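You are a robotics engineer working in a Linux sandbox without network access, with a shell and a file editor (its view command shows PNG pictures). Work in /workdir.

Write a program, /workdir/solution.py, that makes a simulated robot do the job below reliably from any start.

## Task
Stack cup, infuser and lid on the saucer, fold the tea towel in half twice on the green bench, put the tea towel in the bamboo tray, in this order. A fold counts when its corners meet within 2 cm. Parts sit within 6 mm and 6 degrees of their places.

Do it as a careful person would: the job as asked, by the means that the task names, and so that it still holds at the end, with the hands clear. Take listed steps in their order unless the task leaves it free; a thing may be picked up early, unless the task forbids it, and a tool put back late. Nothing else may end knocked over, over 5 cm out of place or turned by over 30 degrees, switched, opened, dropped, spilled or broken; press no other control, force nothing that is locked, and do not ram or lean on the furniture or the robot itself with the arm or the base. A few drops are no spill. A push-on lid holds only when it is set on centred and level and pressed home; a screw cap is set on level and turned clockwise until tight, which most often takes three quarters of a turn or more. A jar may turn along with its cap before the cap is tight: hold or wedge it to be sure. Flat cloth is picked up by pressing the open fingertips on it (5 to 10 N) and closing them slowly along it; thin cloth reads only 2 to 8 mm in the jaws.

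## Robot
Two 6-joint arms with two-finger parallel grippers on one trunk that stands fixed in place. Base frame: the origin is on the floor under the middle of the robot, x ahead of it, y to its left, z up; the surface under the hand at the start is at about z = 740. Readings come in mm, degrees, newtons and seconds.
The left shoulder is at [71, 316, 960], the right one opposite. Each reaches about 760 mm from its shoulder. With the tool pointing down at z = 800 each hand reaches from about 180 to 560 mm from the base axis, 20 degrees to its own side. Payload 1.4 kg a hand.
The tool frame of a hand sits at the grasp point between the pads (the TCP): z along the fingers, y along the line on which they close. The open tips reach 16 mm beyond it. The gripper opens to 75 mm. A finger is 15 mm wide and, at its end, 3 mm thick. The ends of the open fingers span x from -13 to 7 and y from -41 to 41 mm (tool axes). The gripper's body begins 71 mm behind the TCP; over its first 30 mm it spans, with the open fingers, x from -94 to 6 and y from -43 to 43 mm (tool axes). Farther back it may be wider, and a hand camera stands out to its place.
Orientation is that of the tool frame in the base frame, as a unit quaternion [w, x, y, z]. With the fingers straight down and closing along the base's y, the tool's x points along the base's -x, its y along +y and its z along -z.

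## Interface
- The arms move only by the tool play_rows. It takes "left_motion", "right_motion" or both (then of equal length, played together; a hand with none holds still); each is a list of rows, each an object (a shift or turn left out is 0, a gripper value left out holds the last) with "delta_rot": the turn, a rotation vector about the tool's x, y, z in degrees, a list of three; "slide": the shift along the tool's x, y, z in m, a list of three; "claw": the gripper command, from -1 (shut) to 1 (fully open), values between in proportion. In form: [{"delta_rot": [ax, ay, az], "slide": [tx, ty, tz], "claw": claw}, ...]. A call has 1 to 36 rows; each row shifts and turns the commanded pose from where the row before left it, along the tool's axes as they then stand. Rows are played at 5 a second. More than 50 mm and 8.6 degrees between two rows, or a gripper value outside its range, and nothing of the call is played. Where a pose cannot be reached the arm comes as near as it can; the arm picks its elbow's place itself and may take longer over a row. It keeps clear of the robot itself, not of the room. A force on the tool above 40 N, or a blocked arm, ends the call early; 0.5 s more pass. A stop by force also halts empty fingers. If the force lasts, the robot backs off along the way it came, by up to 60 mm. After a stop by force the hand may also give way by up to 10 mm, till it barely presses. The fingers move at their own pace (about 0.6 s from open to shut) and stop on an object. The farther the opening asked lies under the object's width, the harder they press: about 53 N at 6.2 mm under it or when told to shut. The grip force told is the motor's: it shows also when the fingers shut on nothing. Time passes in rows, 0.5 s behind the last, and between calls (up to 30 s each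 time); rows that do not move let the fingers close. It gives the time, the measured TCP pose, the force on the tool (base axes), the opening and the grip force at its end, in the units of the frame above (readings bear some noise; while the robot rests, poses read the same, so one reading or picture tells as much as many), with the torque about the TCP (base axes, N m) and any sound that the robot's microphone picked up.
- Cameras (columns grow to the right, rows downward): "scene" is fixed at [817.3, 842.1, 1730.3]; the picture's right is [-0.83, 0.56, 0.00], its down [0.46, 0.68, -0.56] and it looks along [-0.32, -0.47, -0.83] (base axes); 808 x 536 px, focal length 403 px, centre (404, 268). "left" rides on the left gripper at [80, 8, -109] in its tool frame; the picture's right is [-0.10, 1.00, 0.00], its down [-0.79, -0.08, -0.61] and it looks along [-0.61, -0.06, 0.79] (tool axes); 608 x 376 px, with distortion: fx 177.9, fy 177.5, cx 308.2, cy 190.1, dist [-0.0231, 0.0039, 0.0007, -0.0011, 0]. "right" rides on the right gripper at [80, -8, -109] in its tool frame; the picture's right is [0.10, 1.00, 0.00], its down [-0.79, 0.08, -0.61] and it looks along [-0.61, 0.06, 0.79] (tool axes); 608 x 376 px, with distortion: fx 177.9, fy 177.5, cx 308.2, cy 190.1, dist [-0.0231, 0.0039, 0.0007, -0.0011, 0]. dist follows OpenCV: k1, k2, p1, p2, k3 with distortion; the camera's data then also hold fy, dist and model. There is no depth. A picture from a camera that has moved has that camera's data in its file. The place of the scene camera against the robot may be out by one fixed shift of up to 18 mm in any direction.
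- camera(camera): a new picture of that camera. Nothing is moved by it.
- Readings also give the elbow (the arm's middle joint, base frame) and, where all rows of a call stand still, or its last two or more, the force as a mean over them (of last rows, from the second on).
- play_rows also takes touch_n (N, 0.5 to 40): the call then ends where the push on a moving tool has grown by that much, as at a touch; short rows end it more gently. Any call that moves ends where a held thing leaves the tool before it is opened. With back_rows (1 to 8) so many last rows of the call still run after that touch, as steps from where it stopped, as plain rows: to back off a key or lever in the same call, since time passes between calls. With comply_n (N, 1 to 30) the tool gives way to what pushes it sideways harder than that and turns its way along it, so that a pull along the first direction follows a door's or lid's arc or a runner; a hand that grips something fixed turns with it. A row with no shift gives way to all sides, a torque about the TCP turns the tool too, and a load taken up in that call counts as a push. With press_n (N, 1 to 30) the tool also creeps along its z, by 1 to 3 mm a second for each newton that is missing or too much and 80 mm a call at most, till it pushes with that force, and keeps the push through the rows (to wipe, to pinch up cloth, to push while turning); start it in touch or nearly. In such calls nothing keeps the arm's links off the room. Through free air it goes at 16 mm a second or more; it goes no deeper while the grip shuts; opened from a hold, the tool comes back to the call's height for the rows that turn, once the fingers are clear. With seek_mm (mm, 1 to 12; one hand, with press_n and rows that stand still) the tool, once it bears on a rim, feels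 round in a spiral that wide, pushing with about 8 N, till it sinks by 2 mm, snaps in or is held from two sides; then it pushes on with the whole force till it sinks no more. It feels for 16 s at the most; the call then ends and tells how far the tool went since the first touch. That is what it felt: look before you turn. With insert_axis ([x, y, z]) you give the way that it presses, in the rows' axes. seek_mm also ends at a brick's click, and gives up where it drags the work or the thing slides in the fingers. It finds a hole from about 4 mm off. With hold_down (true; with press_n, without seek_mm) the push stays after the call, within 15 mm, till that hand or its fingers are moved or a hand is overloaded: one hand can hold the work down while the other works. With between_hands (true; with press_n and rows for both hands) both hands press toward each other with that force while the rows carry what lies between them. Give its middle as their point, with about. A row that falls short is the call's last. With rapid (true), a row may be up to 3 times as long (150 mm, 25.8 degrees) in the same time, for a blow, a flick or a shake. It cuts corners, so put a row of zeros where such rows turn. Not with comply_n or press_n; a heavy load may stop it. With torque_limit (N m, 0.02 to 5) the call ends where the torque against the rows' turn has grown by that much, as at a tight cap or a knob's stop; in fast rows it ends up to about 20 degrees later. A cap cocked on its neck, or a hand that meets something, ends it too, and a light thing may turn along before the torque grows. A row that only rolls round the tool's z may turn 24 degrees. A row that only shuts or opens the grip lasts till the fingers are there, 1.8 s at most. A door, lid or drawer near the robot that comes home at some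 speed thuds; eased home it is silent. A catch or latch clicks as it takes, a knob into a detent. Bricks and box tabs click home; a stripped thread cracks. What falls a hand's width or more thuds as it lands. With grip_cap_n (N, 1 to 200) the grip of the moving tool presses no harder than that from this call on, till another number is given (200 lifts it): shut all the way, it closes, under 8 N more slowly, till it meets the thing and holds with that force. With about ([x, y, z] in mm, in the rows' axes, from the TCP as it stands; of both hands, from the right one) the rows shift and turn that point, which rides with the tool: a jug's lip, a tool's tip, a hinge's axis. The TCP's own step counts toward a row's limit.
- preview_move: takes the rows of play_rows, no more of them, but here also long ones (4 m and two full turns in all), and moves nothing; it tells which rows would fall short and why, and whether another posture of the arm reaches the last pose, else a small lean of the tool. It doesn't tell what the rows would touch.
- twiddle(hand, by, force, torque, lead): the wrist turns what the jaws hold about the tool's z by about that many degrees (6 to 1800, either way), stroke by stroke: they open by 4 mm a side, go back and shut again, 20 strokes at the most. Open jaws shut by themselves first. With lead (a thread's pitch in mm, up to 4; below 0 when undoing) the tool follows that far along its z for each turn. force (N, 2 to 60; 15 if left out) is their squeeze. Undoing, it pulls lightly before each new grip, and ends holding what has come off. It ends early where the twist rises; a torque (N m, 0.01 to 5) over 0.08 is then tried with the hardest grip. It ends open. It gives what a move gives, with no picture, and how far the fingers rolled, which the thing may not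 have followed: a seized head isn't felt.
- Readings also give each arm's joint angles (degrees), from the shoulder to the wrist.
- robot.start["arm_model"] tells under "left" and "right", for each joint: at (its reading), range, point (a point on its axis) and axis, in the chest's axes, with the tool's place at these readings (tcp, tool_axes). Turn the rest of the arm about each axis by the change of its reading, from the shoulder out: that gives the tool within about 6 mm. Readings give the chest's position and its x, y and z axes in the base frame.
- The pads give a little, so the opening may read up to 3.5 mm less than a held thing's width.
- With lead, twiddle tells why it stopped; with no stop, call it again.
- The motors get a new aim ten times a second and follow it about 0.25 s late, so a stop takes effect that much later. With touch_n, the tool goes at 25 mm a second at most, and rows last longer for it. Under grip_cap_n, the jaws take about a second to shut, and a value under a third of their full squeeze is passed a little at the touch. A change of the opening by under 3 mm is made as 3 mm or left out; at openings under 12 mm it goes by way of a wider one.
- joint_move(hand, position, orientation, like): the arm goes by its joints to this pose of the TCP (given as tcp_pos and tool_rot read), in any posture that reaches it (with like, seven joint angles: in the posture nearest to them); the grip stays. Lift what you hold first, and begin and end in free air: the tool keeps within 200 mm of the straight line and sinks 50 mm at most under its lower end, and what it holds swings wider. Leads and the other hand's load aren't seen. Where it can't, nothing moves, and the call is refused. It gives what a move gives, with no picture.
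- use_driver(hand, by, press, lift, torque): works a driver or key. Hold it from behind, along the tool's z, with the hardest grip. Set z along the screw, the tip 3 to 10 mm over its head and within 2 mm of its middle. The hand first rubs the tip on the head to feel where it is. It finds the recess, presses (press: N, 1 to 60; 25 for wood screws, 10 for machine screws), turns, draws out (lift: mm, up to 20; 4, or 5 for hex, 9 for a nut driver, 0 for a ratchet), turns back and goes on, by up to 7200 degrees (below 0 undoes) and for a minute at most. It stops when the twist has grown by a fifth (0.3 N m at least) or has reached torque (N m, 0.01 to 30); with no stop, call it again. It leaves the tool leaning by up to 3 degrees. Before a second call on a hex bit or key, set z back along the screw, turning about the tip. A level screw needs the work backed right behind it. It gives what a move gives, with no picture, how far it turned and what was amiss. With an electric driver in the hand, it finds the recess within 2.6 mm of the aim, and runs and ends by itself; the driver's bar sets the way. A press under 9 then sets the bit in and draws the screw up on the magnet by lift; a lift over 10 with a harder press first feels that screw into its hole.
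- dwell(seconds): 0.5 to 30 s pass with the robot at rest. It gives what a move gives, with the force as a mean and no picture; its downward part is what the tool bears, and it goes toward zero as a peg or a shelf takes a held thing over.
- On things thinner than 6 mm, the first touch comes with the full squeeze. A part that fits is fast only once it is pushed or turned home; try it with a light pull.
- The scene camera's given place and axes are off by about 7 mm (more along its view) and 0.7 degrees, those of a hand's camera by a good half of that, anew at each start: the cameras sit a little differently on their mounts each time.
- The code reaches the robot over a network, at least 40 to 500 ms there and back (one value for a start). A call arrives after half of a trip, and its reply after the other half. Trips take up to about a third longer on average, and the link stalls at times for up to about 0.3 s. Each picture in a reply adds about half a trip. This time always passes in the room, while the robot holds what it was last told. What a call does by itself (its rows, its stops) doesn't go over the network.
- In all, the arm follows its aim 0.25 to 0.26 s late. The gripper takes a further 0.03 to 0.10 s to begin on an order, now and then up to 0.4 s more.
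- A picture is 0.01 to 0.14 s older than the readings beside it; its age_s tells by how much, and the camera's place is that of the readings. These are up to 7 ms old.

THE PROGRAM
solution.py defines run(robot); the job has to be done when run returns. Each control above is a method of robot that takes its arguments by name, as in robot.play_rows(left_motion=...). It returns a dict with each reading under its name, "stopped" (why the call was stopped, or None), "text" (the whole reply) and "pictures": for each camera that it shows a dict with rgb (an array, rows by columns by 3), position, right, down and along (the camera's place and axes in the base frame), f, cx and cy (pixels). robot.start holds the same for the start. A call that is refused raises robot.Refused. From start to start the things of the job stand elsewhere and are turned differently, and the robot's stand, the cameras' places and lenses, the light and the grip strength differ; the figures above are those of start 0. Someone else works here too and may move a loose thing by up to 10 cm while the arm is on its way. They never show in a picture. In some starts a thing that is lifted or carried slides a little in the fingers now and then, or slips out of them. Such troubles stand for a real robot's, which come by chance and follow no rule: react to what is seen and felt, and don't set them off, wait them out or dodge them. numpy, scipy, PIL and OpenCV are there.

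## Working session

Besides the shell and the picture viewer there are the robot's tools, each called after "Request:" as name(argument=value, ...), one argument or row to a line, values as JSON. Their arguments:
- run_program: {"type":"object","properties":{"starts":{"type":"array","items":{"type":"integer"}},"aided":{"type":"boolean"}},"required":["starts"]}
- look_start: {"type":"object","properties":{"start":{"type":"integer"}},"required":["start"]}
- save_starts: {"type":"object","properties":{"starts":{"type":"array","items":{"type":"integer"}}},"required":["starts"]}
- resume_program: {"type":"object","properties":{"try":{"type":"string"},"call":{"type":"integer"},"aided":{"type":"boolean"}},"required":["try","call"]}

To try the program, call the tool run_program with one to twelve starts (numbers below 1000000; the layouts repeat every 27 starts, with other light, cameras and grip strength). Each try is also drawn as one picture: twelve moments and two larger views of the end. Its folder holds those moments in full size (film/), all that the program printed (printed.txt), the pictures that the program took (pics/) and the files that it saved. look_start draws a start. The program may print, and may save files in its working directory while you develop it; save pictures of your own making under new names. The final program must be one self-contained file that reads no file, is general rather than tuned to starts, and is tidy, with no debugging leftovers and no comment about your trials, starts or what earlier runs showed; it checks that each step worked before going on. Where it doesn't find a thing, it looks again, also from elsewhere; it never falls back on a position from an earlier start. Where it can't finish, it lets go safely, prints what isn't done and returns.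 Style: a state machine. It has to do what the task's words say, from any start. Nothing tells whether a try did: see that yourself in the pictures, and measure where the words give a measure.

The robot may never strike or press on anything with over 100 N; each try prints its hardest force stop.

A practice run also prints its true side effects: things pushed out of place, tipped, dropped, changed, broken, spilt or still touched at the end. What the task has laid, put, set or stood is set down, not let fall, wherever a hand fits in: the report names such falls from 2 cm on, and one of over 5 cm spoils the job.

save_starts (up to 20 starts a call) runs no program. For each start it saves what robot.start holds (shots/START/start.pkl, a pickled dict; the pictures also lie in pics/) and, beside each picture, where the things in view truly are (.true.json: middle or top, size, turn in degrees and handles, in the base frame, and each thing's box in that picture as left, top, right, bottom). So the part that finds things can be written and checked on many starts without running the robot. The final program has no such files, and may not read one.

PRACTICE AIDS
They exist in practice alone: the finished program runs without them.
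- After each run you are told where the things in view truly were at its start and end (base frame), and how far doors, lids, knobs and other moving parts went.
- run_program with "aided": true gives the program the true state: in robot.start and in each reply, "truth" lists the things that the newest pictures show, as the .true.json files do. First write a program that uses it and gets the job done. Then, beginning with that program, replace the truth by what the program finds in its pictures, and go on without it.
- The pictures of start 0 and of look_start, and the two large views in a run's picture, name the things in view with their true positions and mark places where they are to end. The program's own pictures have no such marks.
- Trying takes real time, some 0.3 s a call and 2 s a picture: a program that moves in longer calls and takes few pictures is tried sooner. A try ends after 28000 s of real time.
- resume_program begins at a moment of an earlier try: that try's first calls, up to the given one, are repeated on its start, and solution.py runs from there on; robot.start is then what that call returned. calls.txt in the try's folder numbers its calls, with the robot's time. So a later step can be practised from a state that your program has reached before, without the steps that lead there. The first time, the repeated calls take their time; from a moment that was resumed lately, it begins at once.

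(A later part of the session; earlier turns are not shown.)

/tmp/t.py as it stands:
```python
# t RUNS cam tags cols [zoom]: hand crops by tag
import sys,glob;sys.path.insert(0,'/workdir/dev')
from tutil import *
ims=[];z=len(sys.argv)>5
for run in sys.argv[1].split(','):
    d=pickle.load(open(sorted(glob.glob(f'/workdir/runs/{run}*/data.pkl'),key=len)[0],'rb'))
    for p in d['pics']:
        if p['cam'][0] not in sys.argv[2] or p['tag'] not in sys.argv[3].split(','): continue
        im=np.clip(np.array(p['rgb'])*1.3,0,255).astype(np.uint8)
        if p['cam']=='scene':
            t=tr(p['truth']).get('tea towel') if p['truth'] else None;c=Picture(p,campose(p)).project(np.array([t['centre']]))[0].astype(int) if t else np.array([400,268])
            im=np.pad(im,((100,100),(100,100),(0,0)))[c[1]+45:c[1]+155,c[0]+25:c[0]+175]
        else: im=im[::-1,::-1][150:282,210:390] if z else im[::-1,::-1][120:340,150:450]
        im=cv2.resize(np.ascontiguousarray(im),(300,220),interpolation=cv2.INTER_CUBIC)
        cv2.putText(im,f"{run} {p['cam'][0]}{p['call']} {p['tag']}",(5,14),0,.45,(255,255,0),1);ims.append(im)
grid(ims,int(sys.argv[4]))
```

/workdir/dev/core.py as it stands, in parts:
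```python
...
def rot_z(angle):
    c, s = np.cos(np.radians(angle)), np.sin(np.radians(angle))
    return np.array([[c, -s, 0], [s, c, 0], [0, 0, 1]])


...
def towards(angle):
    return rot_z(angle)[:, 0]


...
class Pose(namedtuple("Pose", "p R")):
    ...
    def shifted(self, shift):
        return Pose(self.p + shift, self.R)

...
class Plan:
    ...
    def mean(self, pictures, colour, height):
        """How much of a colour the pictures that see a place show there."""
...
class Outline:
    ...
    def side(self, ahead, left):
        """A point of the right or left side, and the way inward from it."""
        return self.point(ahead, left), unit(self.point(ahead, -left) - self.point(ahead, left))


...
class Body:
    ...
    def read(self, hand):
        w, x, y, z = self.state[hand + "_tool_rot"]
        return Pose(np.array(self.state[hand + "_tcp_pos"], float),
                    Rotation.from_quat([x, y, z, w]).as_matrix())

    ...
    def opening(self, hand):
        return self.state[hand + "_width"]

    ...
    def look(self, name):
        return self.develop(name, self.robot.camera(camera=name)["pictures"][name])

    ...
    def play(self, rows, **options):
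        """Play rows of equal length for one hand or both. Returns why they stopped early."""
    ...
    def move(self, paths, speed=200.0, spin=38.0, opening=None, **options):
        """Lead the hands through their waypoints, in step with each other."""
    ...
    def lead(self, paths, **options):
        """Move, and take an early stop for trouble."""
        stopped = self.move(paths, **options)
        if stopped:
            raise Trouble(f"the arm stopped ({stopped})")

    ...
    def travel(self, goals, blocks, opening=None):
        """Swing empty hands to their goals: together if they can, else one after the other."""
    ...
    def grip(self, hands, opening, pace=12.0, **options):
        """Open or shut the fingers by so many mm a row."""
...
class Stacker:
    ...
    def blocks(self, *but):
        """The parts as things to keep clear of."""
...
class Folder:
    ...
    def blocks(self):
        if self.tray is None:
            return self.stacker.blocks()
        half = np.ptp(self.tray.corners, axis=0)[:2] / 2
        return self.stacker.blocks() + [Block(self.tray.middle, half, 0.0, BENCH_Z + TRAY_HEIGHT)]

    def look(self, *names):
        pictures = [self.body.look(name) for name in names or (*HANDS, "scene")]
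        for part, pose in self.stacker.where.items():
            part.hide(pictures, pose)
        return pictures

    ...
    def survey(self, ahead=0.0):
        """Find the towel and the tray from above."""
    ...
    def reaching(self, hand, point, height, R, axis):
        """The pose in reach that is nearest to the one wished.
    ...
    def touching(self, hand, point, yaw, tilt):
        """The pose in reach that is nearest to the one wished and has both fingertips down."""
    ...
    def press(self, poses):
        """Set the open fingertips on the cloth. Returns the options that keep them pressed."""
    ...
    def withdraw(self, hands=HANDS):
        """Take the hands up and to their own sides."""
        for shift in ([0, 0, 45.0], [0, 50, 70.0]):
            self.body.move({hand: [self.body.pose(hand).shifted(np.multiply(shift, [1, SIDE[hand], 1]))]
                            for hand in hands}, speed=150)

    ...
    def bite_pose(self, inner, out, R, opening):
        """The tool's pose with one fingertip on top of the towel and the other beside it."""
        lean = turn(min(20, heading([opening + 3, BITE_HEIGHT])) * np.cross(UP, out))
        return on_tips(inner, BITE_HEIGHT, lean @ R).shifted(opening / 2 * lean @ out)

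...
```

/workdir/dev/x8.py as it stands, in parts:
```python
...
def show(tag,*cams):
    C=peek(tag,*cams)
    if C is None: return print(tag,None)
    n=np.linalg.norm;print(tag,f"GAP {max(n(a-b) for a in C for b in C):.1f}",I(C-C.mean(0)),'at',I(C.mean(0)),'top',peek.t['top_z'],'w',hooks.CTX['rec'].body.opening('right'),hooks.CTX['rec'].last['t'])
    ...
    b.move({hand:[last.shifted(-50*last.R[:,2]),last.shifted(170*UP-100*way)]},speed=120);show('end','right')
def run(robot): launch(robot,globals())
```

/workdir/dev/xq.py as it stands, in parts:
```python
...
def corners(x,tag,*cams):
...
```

View /tmp/a.png

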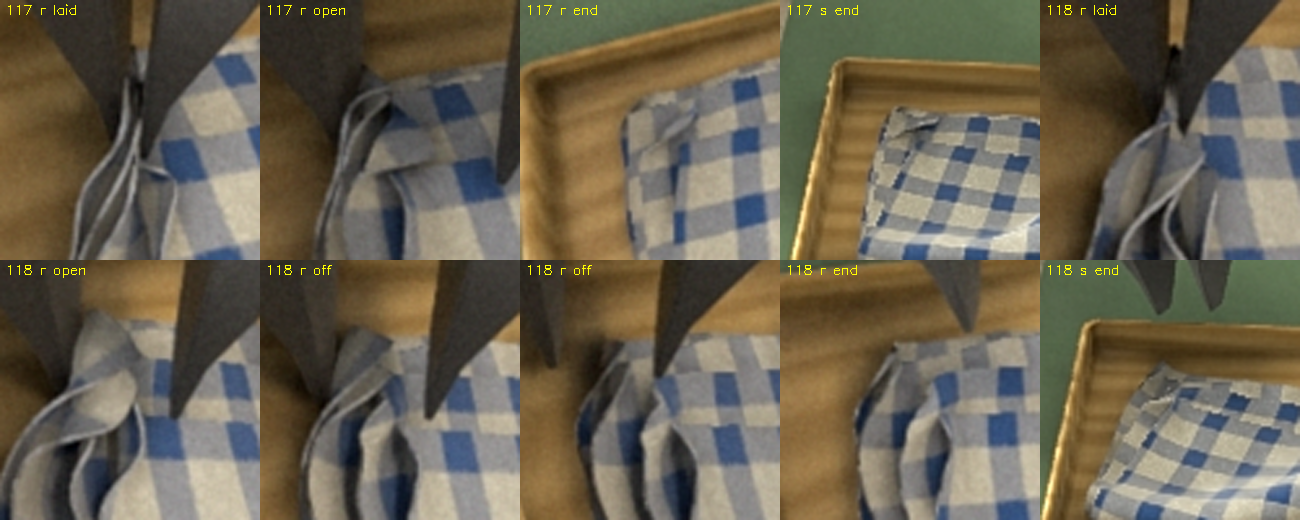

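```bash
cd /workdir
ls runs | grep -E "^09[5-9]|^10[0-4]"; tail -5 runs/098*/printed.txt; tail -4 runs/098*/calls.txt | cut -c1-150; python3 - <<'E'
import pickle,glob,sys
sys.path.insert(0,'/workdir/dev')
import core
for r in ('096','098'):
    S=pickle.load(open(glob.glob(f'/workdir/runs/{r}*/states.pkl')[0],'rb'));print(r,sorted(S)); 
    if S: print([list(o) for o in S[max(S)][3]])
E
sed -n '/^def l2/,/^def /p' dev/x6.py
```

```text
095_start17
096_start17
097_start17
098_start17
099_start17
100_start17
101_start17
102_start17
103_start17
104_start17
112 35 24 21 x [140,145,142,129] y [13,9,0,-1] z [1,4,6,1]
114 20 22 22 x [140,145,142,129] y [13,9,1,0] z [1,4,6,1]
116 10 12 14 x [142,147,143,132] y [15,11,2,2] z [1,4,6,1]
118 0 5 10 x [144,148,144,133] y [14,9,-2,0] z [2,5,6,1]
off 120 outer[10,-2,5] inner[4,-4,4] x[10,14,10,0] y[13,9,-2,0] gap 17 773.0
120 120.2 s play_rows
121 120.5 s camera
122 120.8 s camera
123 121.1 s camera
096 [83, 84, 99, 106, 107, 121]
[['where', 'handle', 'stacked', 'held', 'taken_at'], ['towel', 'tray', 'size', 'grasps', 'folds']]
098 [123]
[['where', 'handle', 'stacked', 'held', 'taken_at'], ['towel', 'tray', 'size', 'grasps', 'folds']]
def l2(b,f,pts=((72,167,0),(48,135,.2),(120,99,.5),(80,52,.8),(50,26,1),(20,22,1),(0,6,1)),way=1,end=None,trail=30,apart=1.5,cams=(),rel=26,speed=100,show=30,dz=(0,0),skew=0):
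    """pts: (run before the end, height, share of trailing lean)"""
    G=f.grasps;mid=sum(map(tips,G.values()))/2;w=towards(0 if way>0 else 180);E=np.array([end or (f.near_hem+40+137 if way>0 else f.near_hem+30),mid[1],0]);S=[]
    for s,z,turned,tr in [(None,60,0,0),(None,125,.5,0)]+[(s,z,1,t) for s,z,t in pts]:
        spin=rot_z(-turned*f.towel.yaw);axis=spin@rot_z(f.towel.yaw)@np.cross(UP,w);place=mid if s is None else E-s*w;P={}
        for (h,p),d in zip(G.items(),dz):
            off=spin@(tips(p)-mid);P[h]=f.reaching(h,place+off+apart*unit(off),z+d*(z<30),turn(tr*trail*axis)@spin@p.R,axis)
        S.append(P)
    print([[round(np.degrees(np.arcsin(-P[h].R[:,2]@w))) for P in S] for h in HANDS]);done=0
    for k,(s,z,t) in enumerate(pts):
        if z<=show or k==0:
            b.lead({h:[P[h] for P in S[done:k+3]] for h in HANDS},speed=speed if z>30 or k and pts[k-1][1]>30 else 70);done=k+3;C=peek('step',*cams);L=tips(b.pose('left'));print(len(b.robot.log),s,z,I(L[2]-740),'x',I((L-C)@w),'y',I(C[:,1]-L[1]),'z',I(C[:,2]-740))
    b.grip(HANDS,rel);b.move({h:[b.pose(h).shifted(6*w+45*UP)] for h in HANDS},speed=150);print('off',len(b.robot.log),mis(f,peek('off',*HANDS)),peek.t['top_z']);f.folds=2;note('off')
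```

```bash
cd /workdir; python3 - <<'E'
p='/workdir/dev/x8.py';s=open(p).read()
s=s.replace("def run(robot)","""def drag(b,f,d=55,h=4,F=12,hc=90,low=25,margin=8,at_x=0,sq=0,speed=80,opn=22):
    hooks.CTX['peek']=None;hand='right';core.PINCH_PRESS=F;core.BITE_HEIGHT=h;f.tray=None
    f.withdraw();f.survey();show('start');t=f.towel;print(hooks.fmt(t),hooks.fmt(f.tray))
    P,inw=t.side(at_x,-1);out=-inw;R=f.touching(hand,P,t.yaw,0).R;W0=min(74,d+16)
    b.travel({hand:f.bite_pose(P-d*out,out,R,W0).shifted(75*UP)},f.blocks(),W0)
    P=t.fit([b.look(hand)],'cloth',5.,4.).side(at_x,-1)[0];inner=P-d*out
    pressing=f.press({hand:f.bite_pose(inner,out,R,W0).shifted(2*UP)})
    for _ in range(5):
        W=np.linspace(b.opening(hand),sq,1+max(2,int(b.opening(hand)/4)));Q=[f.bite_pose(inner,out,R,max(w,6)) for w in W]
        if not b.play({hand:list(map(row,Q,Q[1:],W[1:]))+[{}]*2},**pressing): break
    show('bit','right')
    wall=f.tray.corners[2:,1].mean();L=t.widths.mean()-d
    end=np.array([np.clip(inner[0],f.tray.middle[0]-45,f.tray.middle[0]+45),wall-6-margin-L,0])
    def pose(y,z):
        k=np.clip((y-inner[1])/(wall-60-inner[1]),0,1);s=rot_z(-k*t.yaw);return f.reaching(hand,[inner[0]+k*(end[0]-inner[0]),y],z,s@R,towards(0))
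    b.lead({hand:[pose(inner[1],30),pose(inner[1]-15,.75*hc),pose(min(wall+45,inner[1]-30),hc),pose(wall-20,hc)]},speed=speed);show('rim','right')
    b.lead({hand:[pose(wall-55,.85*hc),pose(wall-105,low+12)]},speed=speed);show('in','right')
    b.lead({hand:[pose(end[1]+25,low),pose(end[1],14)]},speed=speed);show('laid','right')
    b.grip([hand],opn,6.);last=b.pose(hand)
    b.move({hand:[last.shifted(60*UP),last.shifted([-30,40,170])]},speed=120);show('end','right')
def run(robot)""")
open(p,'w').write(s)
E
cat > dev/queue.txt <<'E'
dict(run='098_start17',call=120,at=123,do='drag')
dict(run='098_start17',call=120,at=123,do='drag',hc=60,d=48,h=6,F=9)
E
```

```text
(no output)
```

Request:
resume_program(
  try="098_start17",
  call=120,
  aided=true,
)

```text
start 17: the program ran to its end; ended at 157 s after 31 calls; force stops 0; side effects: none; picture: runs/119_start17/film.png
truly, at the start (base frame, mm): saucer middle [460.0, 343.0, 748.0], turned -80.0 degrees; infuser cup middle [242.0, 377.0, 776.0], turned 62.0 degrees; steel infuser middle [599.0, 383.0, 769.0], turned 141.0 degrees; cup lid middle [731.0, 358.0, 755.0], turned 56.0 degrees; tea towel middle [378.0, -3.0, 741.0], its own corners [[230.0, -234.0, 741.0], [540.0, -228.0, 741.0], [529.0, 230.0, 741.0], [215.0, 221.0, 743.0]], 99% lying open; green bench top [545.0, 0.0, 740.0], turned -90.0 degrees; linen tray top [395.0, -370.0, 745.0], turned -90.0 degrees; bamboo tray middle [395.0, -370.0, 755.0], turned -90.0 degrees
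truly, at the end (base frame, mm): saucer middle [460.0, 343.0, 748.0], turned -80.0 degrees; infuser cup middle [242.0, 377.0, 776.0], turned 62.0 degrees; steel infuser middle [599.0, 383.0, 769.0], turned 141.0 degrees; cup lid middle [731.0, 358.0, 755.0], turned 56.0 degrees; tea towel middle [390.0, -379.0, 752.0], its own corners [[471.0, -272.0, 746.0], [475.0, -275.0, 750.0], [473.0, -290.0, 751.0], [459.0, -274.0, 746.0]], 24% lying open; green bench top [545.0, 0.0, 740.0], turned -90.0 degrees; linen tray top [395.0, -370.0, 745.0], turned -90.0 degrees; bamboo tray middle [395.0, -370.0, 755.0], turned -90.0 degrees
VARIANT dict(run='098_start17',call=120,at=123,do='drag')
start GAP 17.1 [[1,8,-2],[5,4,2],[2,-7,3],[-8,-5,-2]] at [469,93,743] top 773.0 w 48.0 126.5
[393,-17] yaw -4.1 d[159,162] w[222,256] [398,-371] yaw -0.1 d[299,299] w[223,224]
bit GAP 16.6 [[1,8,-2],[5,3,2],[2,-7,2],[-8,-5,-2]] at [469,83,744] top 774.0 w 8.1 140.4
rim GAP 17.5 [[2,9,-2],[6,4,2],[1,-7,2],[-9,-5,-2]] at [476,-137,744] top 860.0 w 3.3 145.2
in GAP 21.6 [[1,6,-4],[5,1,0],[4,-9,8],[-11,1,-4]] at [474,-214,746] top 816.0 w 3.3 148.1
laid GAP 19.7 [[2,5,-2],[5,2,2],[3,-11,3],[-10,3,-2]] at [473,-277,748] top 797.0 w 3.3 150.9
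end GAP 21.8 [[1,6,-2],[5,3,2],[4,-12,3],[-11,4,-2]] at [472,-278,748] top 792.0 w 21.6 156.1
```

Request:
resume_program(
  try="098_start17",
  call=120,
  aided=true,
)

```text
start 17: the program ran to its end; ended at 170 s after 31 calls; force stops 0; side effects: none; picture: runs/120_start17/film.png
truly, at the start (base frame, mm): saucer middle [460.0, 343.0, 748.0], turned -80.0 degrees; infuser cup middle [242.0, 377.0, 776.0], turned 62.0 degrees; steel infuser middle [599.0, 383.0, 769.0], turned 141.0 degrees; cup lid middle [731.0, 358.0, 755.0], turned 56.0 degrees; tea towel middle [378.0, -3.0, 741.0], its own corners [[230.0, -234.0, 741.0], [540.0, -228.0, 741.0], [529.0, 230.0, 741.0], [215.0, 221.0, 743.0]], 99% lying open; green bench top [545.0, 0.0, 740.0], turned -90.0 degrees; linen tray top [395.0, -370.0, 745.0], turned -90.0 degrees; bamboo tray middle [395.0, -370.0, 755.0], turned -90.0 degrees
truly, at the end (base frame, mm): saucer middle [460.0, 343.0, 748.0], turned -80.0 degrees; infuser cup middle [242.0, 377.0, 776.0], turned 62.0 degrees; steel infuser middle [599.0, 383.0, 769.0], turned 141.0 degrees; cup lid middle [731.0, 358.0, 755.0], turned 56.0 degrees; tea towel middle [390.0, -346.0, 755.0], its own corners [[389.0, -201.0, 741.0], [468.0, -269.0, 765.0], [466.0, -288.0, 755.0], [367.0, -203.0, 741.0]], 27% lying open; green bench top [545.0, 0.0, 740.0], turned -90.0 degrees; linen tray top [395.0, -372.0, 745.0], turned -90.0 degrees; bamboo tray middle [395.0, -372.0, 755.0], turned -90.0 degrees
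VARIANT dict(run='098_start17',call=120,at=123,do='drag',hc=60,d=48,h=6,F=9)
start GAP 17.1 [[1,8,-2],[5,4,2],[2,-7,3],[-8,-5,-2]] at [469,93,743] top 773.0 w 48.0 126.5
[393,-17] yaw -3.8 d[160,161] w[221,257] [398,-371] yaw -0.1 d[299,299] w[223,224]
bit GAP 19.6 [[2,9,-2],[6,5,2],[2,-10,3],[-9,-4,-2]] at [470,97,743] top 775.0 w 6.6 144.9
rim GAP 99.0 [[-23,43,-2],[26,-26,2],[23,-45,4],[-26,27,-2]] at [444,-63,744] top 825.0 w 6.3 149.6
in GAP 132.4 [[-40,51,-2],[42,-33,0],[39,-54,6],[-41,36,-2]] at [430,-142,744] top 809.0 w 6.3 152.2
laid GAP 132.0 [[-34,40,-10],[46,-29,14],[44,-48,5],[-56,38,-10]] at [425,-239,751] top 791.0 w 6.3 155.0
end GAP 131.2 [[-34,39,-10],[46,-29,14],[44,-48,4],[-56,37,-10]] at [425,-240,750] top 790.0 w 22.5 169.2
```

```bash
cd /workdir; python3 /tmp/t.py 119,120 rs bit,rim,in,laid,end 5
```

```text
(no output)
```

View /tmp/a.png

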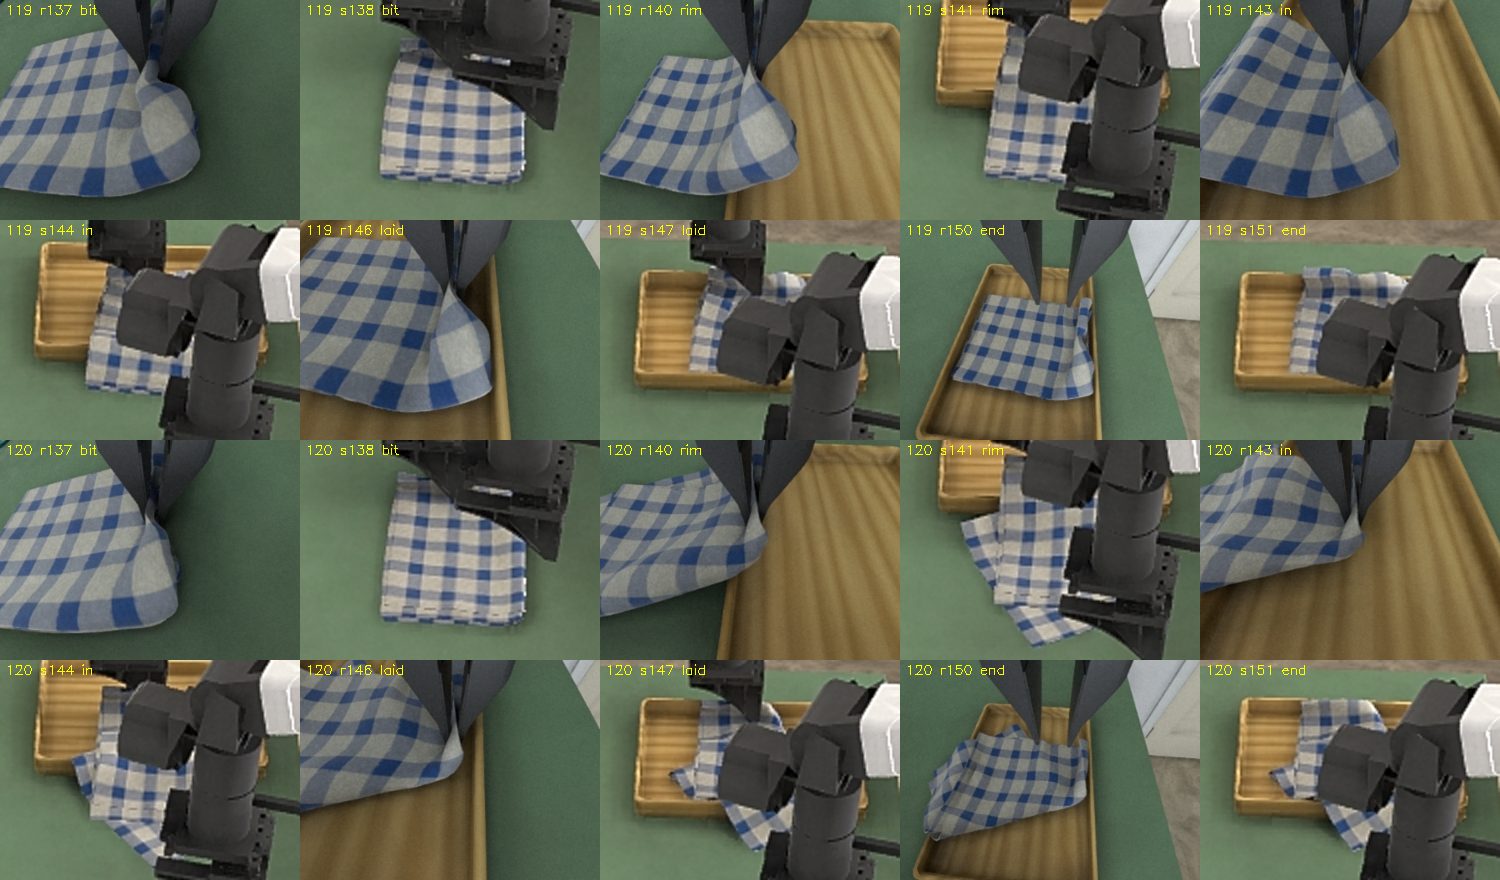

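```bash
cd /workdir
python3 - <<'E'
p='/workdir/dev/x8.py';s=open(p).read()
s=s.replace("speed=80,opn=22):","speed=80,opn=22,over=((55,76),(105,37)),dx=0,check=0):")
s=s.replace("f.tray.middle[0]+45),wall","f.tray.middle[0]+45)+dx,wall")
s=s.replace("pose(wall-55,.85*hc),pose(wall-105,low+12)]","pose(wall-s,z) for s,z in over]")
s=s.replace("    b.lead({hand:[pose(inner[1],30),","    if check: b.lead({hand:[pose(inner[1]+5,45)]},speed=speed);show('up','right')\n    b.lead({hand:[pose(inner[1],30+20*check),")
s=s.replace("pose(end[1]+25,low)","pose(end[1]+15,low)")
open(p,'w').write(s)
E
cat > dev/queue.txt <<'E'
dict(run='098_start17',call=120,at=123,do='drag',d=60,h=2.5,F=14,hc=110,over=((70,115),(120,105),(140,70)),low=35,check=1)
dict(run='098_start17',call=120,at=123,do='drag',d=60,h=4,F=14,hc=85,over=((70,85),(120,72)),low=40,dx=-45,check=1)
E
```

```text
(no output)
```

Request:
resume_program(
  try="098_start17",
  call=120,
  aided=true,
)

```text
start 17: the program ran to its end; ended at 161 s after 36 calls; force stops 0; side effects: none; picture: runs/121_start17/film.png
truly, at the start (base frame, mm): saucer middle [460.0, 343.0, 748.0], turned -80.0 degrees; infuser cup middle [242.0, 377.0, 776.0], turned 62.0 degrees; steel infuser middle [599.0, 383.0, 769.0], turned 141.0 degrees; cup lid middle [731.0, 358.0, 755.0], turned 56.0 degrees; tea towel middle [378.0, -3.0, 741.0], its own corners [[230.0, -234.0, 741.0], [540.0, -228.0, 741.0], [529.0, 230.0, 741.0], [215.0, 221.0, 743.0]], 99% lying open; green bench top [545.0, 0.0, 740.0], turned -90.0 degrees; linen tray top [395.0, -370.0, 745.0], turned -90.0 degrees; bamboo tray middle [395.0, -370.0, 755.0], turned -90.0 degrees
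truly, at the end (base frame, mm): saucer middle [460.0, 343.0, 748.0], turned -80.0 degrees; infuser cup middle [242.0, 377.0, 776.0], turned 62.0 degrees; steel infuser middle [599.0, 383.0, 769.0], turned 141.0 degrees; cup lid middle [731.0, 358.0, 755.0], turned 56.0 degrees; tea towel middle [390.0, -380.0, 752.0], its own corners [[478.0, -277.0, 746.0], [482.0, -282.0, 748.0], [481.0, -297.0, 750.0], [462.0, -275.0, 746.0]], 25% lying open; green bench top [545.0, 0.0, 740.0], turned -90.0 degrees; linen tray top [395.0, -370.0, 745.0], turned -90.0 degrees; bamboo tray middle [395.0, -370.0, 755.0], turned -90.0 degrees
VARIANT dict(run='098_start17',call=120,at=123,do='drag',d=60,h=2.5,F=14,hc=110,over=((70,115),(120,105),(140,70)),low=35,check=1)
start GAP 17.1 [[1,8,-2],[5,4,2],[2,-7,3],[-8,-5,-2]] at [469,93,743] top 773.0 w 48.0 126.5
[393,-17] yaw -3.8 d[160,161] w[221,257] [398,-371] yaw -0.1 d[299,299] w[223,224]
bit GAP 17.9 [[2,8,-2],[6,4,2],[2,-8,3],[-9,-5,-2]] at [473,89,743] top 783.0 w 6.6 142.7
up GAP 17.9 [[2,8,-2],[6,4,2],[2,-7,3],[-9,-5,-2]] at [475,90,743] top 828.0 w 3.3 144.8
rim GAP 17.0 [[3,8,-2],[6,3,2],[1,-8,3],[-9,-4,-2]] at [481,-177,743] top 902.0 w 3.3 149.4
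in GAP 21.7 [[3,3,2],[7,1,2],[4,-8,-4],[-14,3,1]] at [481,-268,759] top 862.0 w 3.3 152.6
laid GAP 29.5 [[2,6,-2],[6,1,1],[5,-15,2],[-14,8,-2]] at [478,-283,748] top 805.0 w 3.3 155.0
end GAP 29.3 [[2,6,-2],[6,1,0],[5,-14,2],[-14,8,-2]] at [478,-283,748] top 792.0 w 21.9 160.4
```

Request:
resume_program(
  try="098_start17",
  call=120,
  aided=true,
)

```text
start 17: the program ran to its end; ended at 159 s after 35 calls; force stops 0; side effects: none; picture: runs/122_start17/film.png
truly, at the start (base frame, mm): saucer middle [460.0, 343.0, 748.0], turned -80.0 degrees; infuser cup middle [242.0, 377.0, 776.0], turned 62.0 degrees; steel infuser middle [599.0, 383.0, 769.0], turned 141.0 degrees; cup lid middle [731.0, 358.0, 755.0], turned 56.0 degrees; tea towel middle [378.0, -3.0, 741.0], its own corners [[230.0, -234.0, 741.0], [540.0, -228.0, 741.0], [529.0, 230.0, 741.0], [215.0, 221.0, 743.0]], 99% lying open; green bench top [545.0, 0.0, 740.0], turned -90.0 degrees; linen tray top [395.0, -370.0, 745.0], turned -90.0 degrees; bamboo tray middle [395.0, -370.0, 755.0], turned -90.0 degrees
truly, at the end (base frame, mm): saucer middle [460.0, 343.0, 748.0], turned -80.0 degrees; infuser cup middle [242.0, 377.0, 776.0], turned 62.0 degrees; steel infuser middle [599.0, 383.0, 769.0], turned 141.0 degrees; cup lid middle [731.0, 358.0, 755.0], turned 56.0 degrees; tea towel middle [343.0, -368.0, 752.0], its own corners [[422.0, -265.0, 767.0], [431.0, -271.0, 755.0], [432.0, -286.0, 749.0], [401.0, -264.0, 772.0]], 24% lying open; green bench top [545.0, 0.0, 740.0], turned -90.0 degrees; linen tray top [395.0, -370.0, 745.0], turned -90.0 degrees; bamboo tray middle [395.0, -370.0, 755.0], turned -90.0 degrees
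VARIANT dict(run='098_start17',call=120,at=123,do='drag',d=60,h=4,F=14,hc=85,over=((70,85),(120,72)),low=40,dx=-45,check=1)
start GAP 17.1 [[1,8,-2],[5,4,2],[2,-7,3],[-8,-5,-2]] at [469,93,743] top 773.0 w 48.0 126.5
[393,-17] yaw -3.8 d[160,161] w[220,257] [398,-372] yaw -0.1 d[299,300] w[224,223]
bit GAP 17.9 [[2,8,-2],[6,4,2],[2,-8,2],[-9,-5,-2]] at [469,82,744] top 777.0 w 8.4 141.7
up GAP 17.0 [[2,9,-2],[5,4,2],[2,-7,3],[-9,-5,-2]] at [472,93,743] top 822.0 w 6.9 143.9
rim GAP 20.7 [[3,10,-2],[6,2,2],[1,-10,3],[-9,-2,-2]] at [440,-137,743] top 862.0 w 6.9 148.3
in GAP 51.5 [[2,8,-9],[9,-7,1],[8,-18,16],[-19,18,-9]] at [428,-222,750] top 851.0 w 6.9 151.2
laid GAP 44.9 [[0,7,6],[9,1,-6],[11,-15,-12],[-21,8,11]] at [424,-272,761] top 792.0 w 7.2 154.0
end GAP 44.4 [[0,7,6],[9,1,-6],[11,-14,-12],[-21,7,11]] at [424,-272,761] top 787.0 w 22.2 158.5
```

```bash
cd /workdir; python3 /tmp/t.py 121,122 r up,rim,in,laid,end 5
```

```text
(no output)
```

View /tmp/a.png

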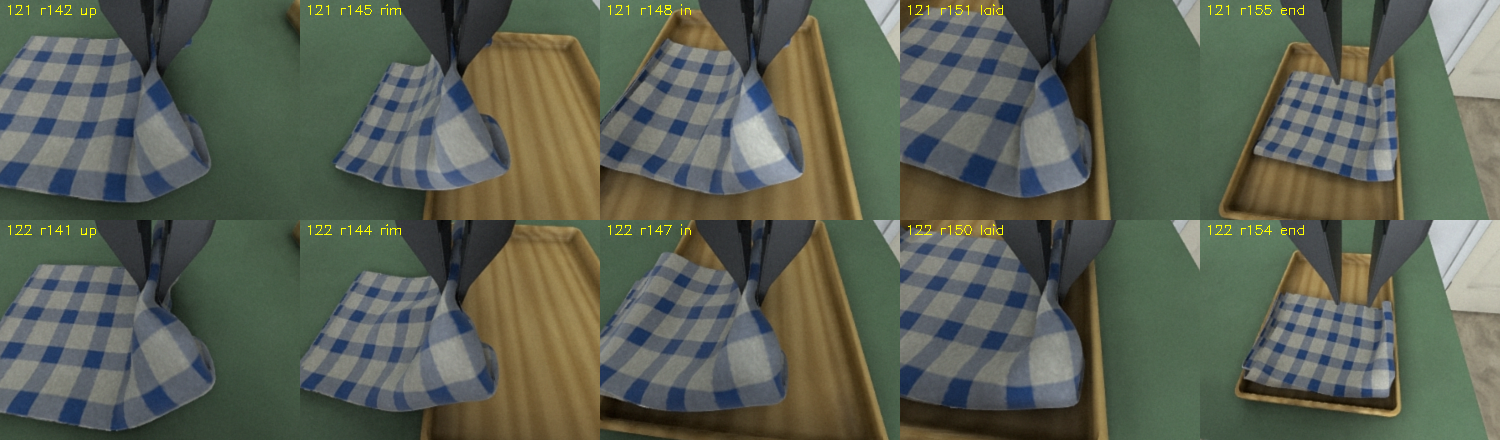

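```bash
cd /workdir
sed -n '/^def slack/,/^def /p' dev/x6.py; cat runs/095*/printed.txt | cut -c1-220; cat runs/093*/printed.txt | cut -c1-220 | head -20
```

```text
def slack(b,f,pts=((-235,258),(-205,228),(-185,215),(-215,200),(-200,185),(-150,150),(-80,95),(-35,40),(-20,8),(-10,8),(0,8),(10,8)),spine=-165,cams=(),speed=100,trail=(20,6),every=True):
    S=stations(b,f,[(None,60,0,0),(None,200,.5,0)]+[(s,z,1,np.clip((200-z)/160,0,1)) for s,z in pts],spine,trail)
    print([[round(np.degrees(np.arcsin(P[h].R[1,2]))) for P in S] for h in HANDS],b.can({h:[P[h] for P in S] for h in HANDS}))
    b.lead({h:[P[h] for P in S[:2]] for h in HANDS},speed=120)
    for (s,z),P in zip(pts,S[2:]):
        b.lead(direct(P),speed=speed)
        if every or z<30:
            C=peek('step',*cams);print(len(b.robot.log),s,z,'hands',I([spine-tips(b.pose(h))[1] for h in HANDS]),'bottom',I(spine-C[[0,1],1]),I(C[[0,1],2]-740),'top',I(spine-C[[3,2],1]),I(C[[3,2],2]-740),half(C))
    b.grip(HANDS,26);b.move({h:[b.pose(h).shifted(np.array([0,-6,45.]))] for h in HANDS},speed=150);f.folds=1;print('laid',len(b.robot.log),half(peek('laid',*HANDS)),peek.t['top_z']);note('laid')
def rel(b,f):
VARIANT dict(run='091_start17',call=40,do='slack',cams=('left',),spine=-110,trail=(8,6),pts=((-235,258),(-205,228),(-185,215),(-215,200),(-195,185),(-140,150),(-70,95),(-35,50),(-25,24),(-15,24),(-8,24),(0,24),(7,24)))
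[[1, 0, 0, 0, 0, 0, 1, 2, 5, 7, 7, 7, 7, 7, 7], [9, 21, 41, 33, 29, 33, 30, 14, 3, 5, 5, 5, 5, 5, 5]] True
45 -235 258 hands [-234,-235] bottom [-225,-236] [27,25] top [-232,-252] [58,68] near[-7,-7,-31] far[-10,-16,-43]
48 -205 228 hands [-203,-211] bottom [-202,-222] [1,1] top [-206,-228] [29,42] near[-6,-4,-28] far[-8,-6,-41]
51 -185 215 hands [-184,-187] bottom [-206,-220] [1,1] top [-186,-208] [14,16] near[-7,20,-13] far[-7,13,-15]
54 -215 200 hands [-213,-213] bottom [-204,-225] [1,1] top [-200,-225] [3,9] near[-10,4,-2] far[-8,0,-8]
57 -195 185 hands [-193,-200] bottom [-206,-223] [1,2] top [-201,-225] [3,1] near[-10,5,-2] far[-4,-1,1]
60 -140 150 hands [-138,-143] bottom [-203,-223] [1,1] top [-213,-229] [1,3] near[-5,-10,0] far[-7,-5,-2]
63 -70 95 hands [-68,-70] bottom [-208,-221] [1,1] top [-218,-223] [1,3] near[-5,-10,0] far[-4,-2,-2]
66 -35 50 hands [-33,-35] bottom [-208,-221] [1,1] top [-218,-223] [1,3] near[-5,-10,0] far[-4,-2,-2]
69 -25 24 hands [-24,-27] bottom [-208,-221] [1,1] top [-217,-222] [1,3] near[-5,-9,0] far[-4,-1,-2]
72 -15 24 hands [-13,-18] bottom [-208,-221] [1,1] top [-207,-215] [3,2] near[-3,1,-2] far[-2,6,-1]
75 -8 24 hands [-7,-9] bottom [-208,-220] [1,2] top [-200,-207] [3,3] near[-3,8,-2] far[-3,13,-1]
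78 0 24 hands [2,-2] bottom [-208,-220] [1,2] top [-192,-199] [3,2] near[-4,16,-2] far[-4,21,0]
81 7 24 hands [9,4] bottom [-206,-213] [1,2] top [-186,-191] [3,2] near[-2,20,-2] far[-3,22,0]
laid 83 near[-2,20,-2] far[-4,22,0] 757.0
VARIANT dict(run='091_start17',call=40,do='slack',cams=('left',),spine=-130)
[[1, 0, 0, 0, 0, 0, 2, 6, 12, 18, 14, 14, 9, 9], [9, 21, 41, 33, 25, 29, 26, 14, 3, 5, 5, 5, 5, 5]] False
45 -235 258 hands [-234,-235] bottom [-235,-248] [26,24] top [-242,-256] [57,67] near[-6,-7,-31] far[-10,-8,-43]
48 -205 228 hands [-204,-209] bottom [-202,-223] [1,1] top [-207,-228] [29,39] near[-6,-5,-28] far[-8,-4,-38]
51 -185 215 hands [-183,-186] bottom [-202,-220] [1,1] top [-185,-204] [13,18] near[-5,17,-12] far[-7,17,-17]
54 -215 200 hands [-212,-215] bottom [-201,-224] [1,1] top [-196,-239] [3,8] near[-11,5,-2] far[-7,-15,-7]
57 -200 185 hands [-198,-205] bottom [-203,-222] [1,2] top [-200,-231] [3,1] near[-11,3,-2] far[-6,-8,1]
60 -150 150 hands [-147,-151] bottom [-204,-222] [1,1] top [-202,-232] [3,2] near[-12,2,-2] far[-6,-9,-1]
Traceback (most recent call last):
  File "/workdir/dev/xr.py", line 25, in launch
    try: table[v.pop('do')](b,f,**v)
         ~~~~~~~~~~~~~~~~~~^^^^^^^^^
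  File "/workdir/dev/x6.py", line 53, in slack
    b.lead(direct(P),speed=speed)
    ~~~~~~^^^^^^^^^^^^^^^^^^^^^^^
  File "/workdir/dev/core.py", line 994, in lead
    raise Trouble(f"the arm stopped ({stopped})")
core.Trouble: the arm stopped (out of reach)
```

```bash
cd /workdir; ls; ls src dev; wc -l src/*.py; cat solution.py
```

```text
dev
pics
runs
shots
solution.py
src
start0
dev:
__pycache__
build.py
cloth.py
cloth_only.py
core.py
ev.py
fit2.py
fit3.py
fitk.py
full.py
g_towel_old.txt
gt.py
gt3.py
hooks.py
lib0.py
plan3.py
queue.txt
rec.py
shape.py
tutil.py
x1.py
x2.py
x3_endover.py
x4.py
x5.py
x6.py
x7.py
x8.py
xp.py
xq.py
xr.py

src:
a_geometry.py
b_pictures.py
c_parts.py
d_outlines.py
e_body.py
f_stack.py
g_towel.py
h_job.py
  207 src/a_geometry.py
  382 src/b_pictures.py
  170 src/c_parts.py
  104 src/d_outlines.py
  206 src/e_body.py
  278 src/f_stack.py
  398 src/g_towel.py
  128 src/h_job.py
 1873 total
import sys;sys.path.insert(0,'/workdir/dev')
from x8 import run
```

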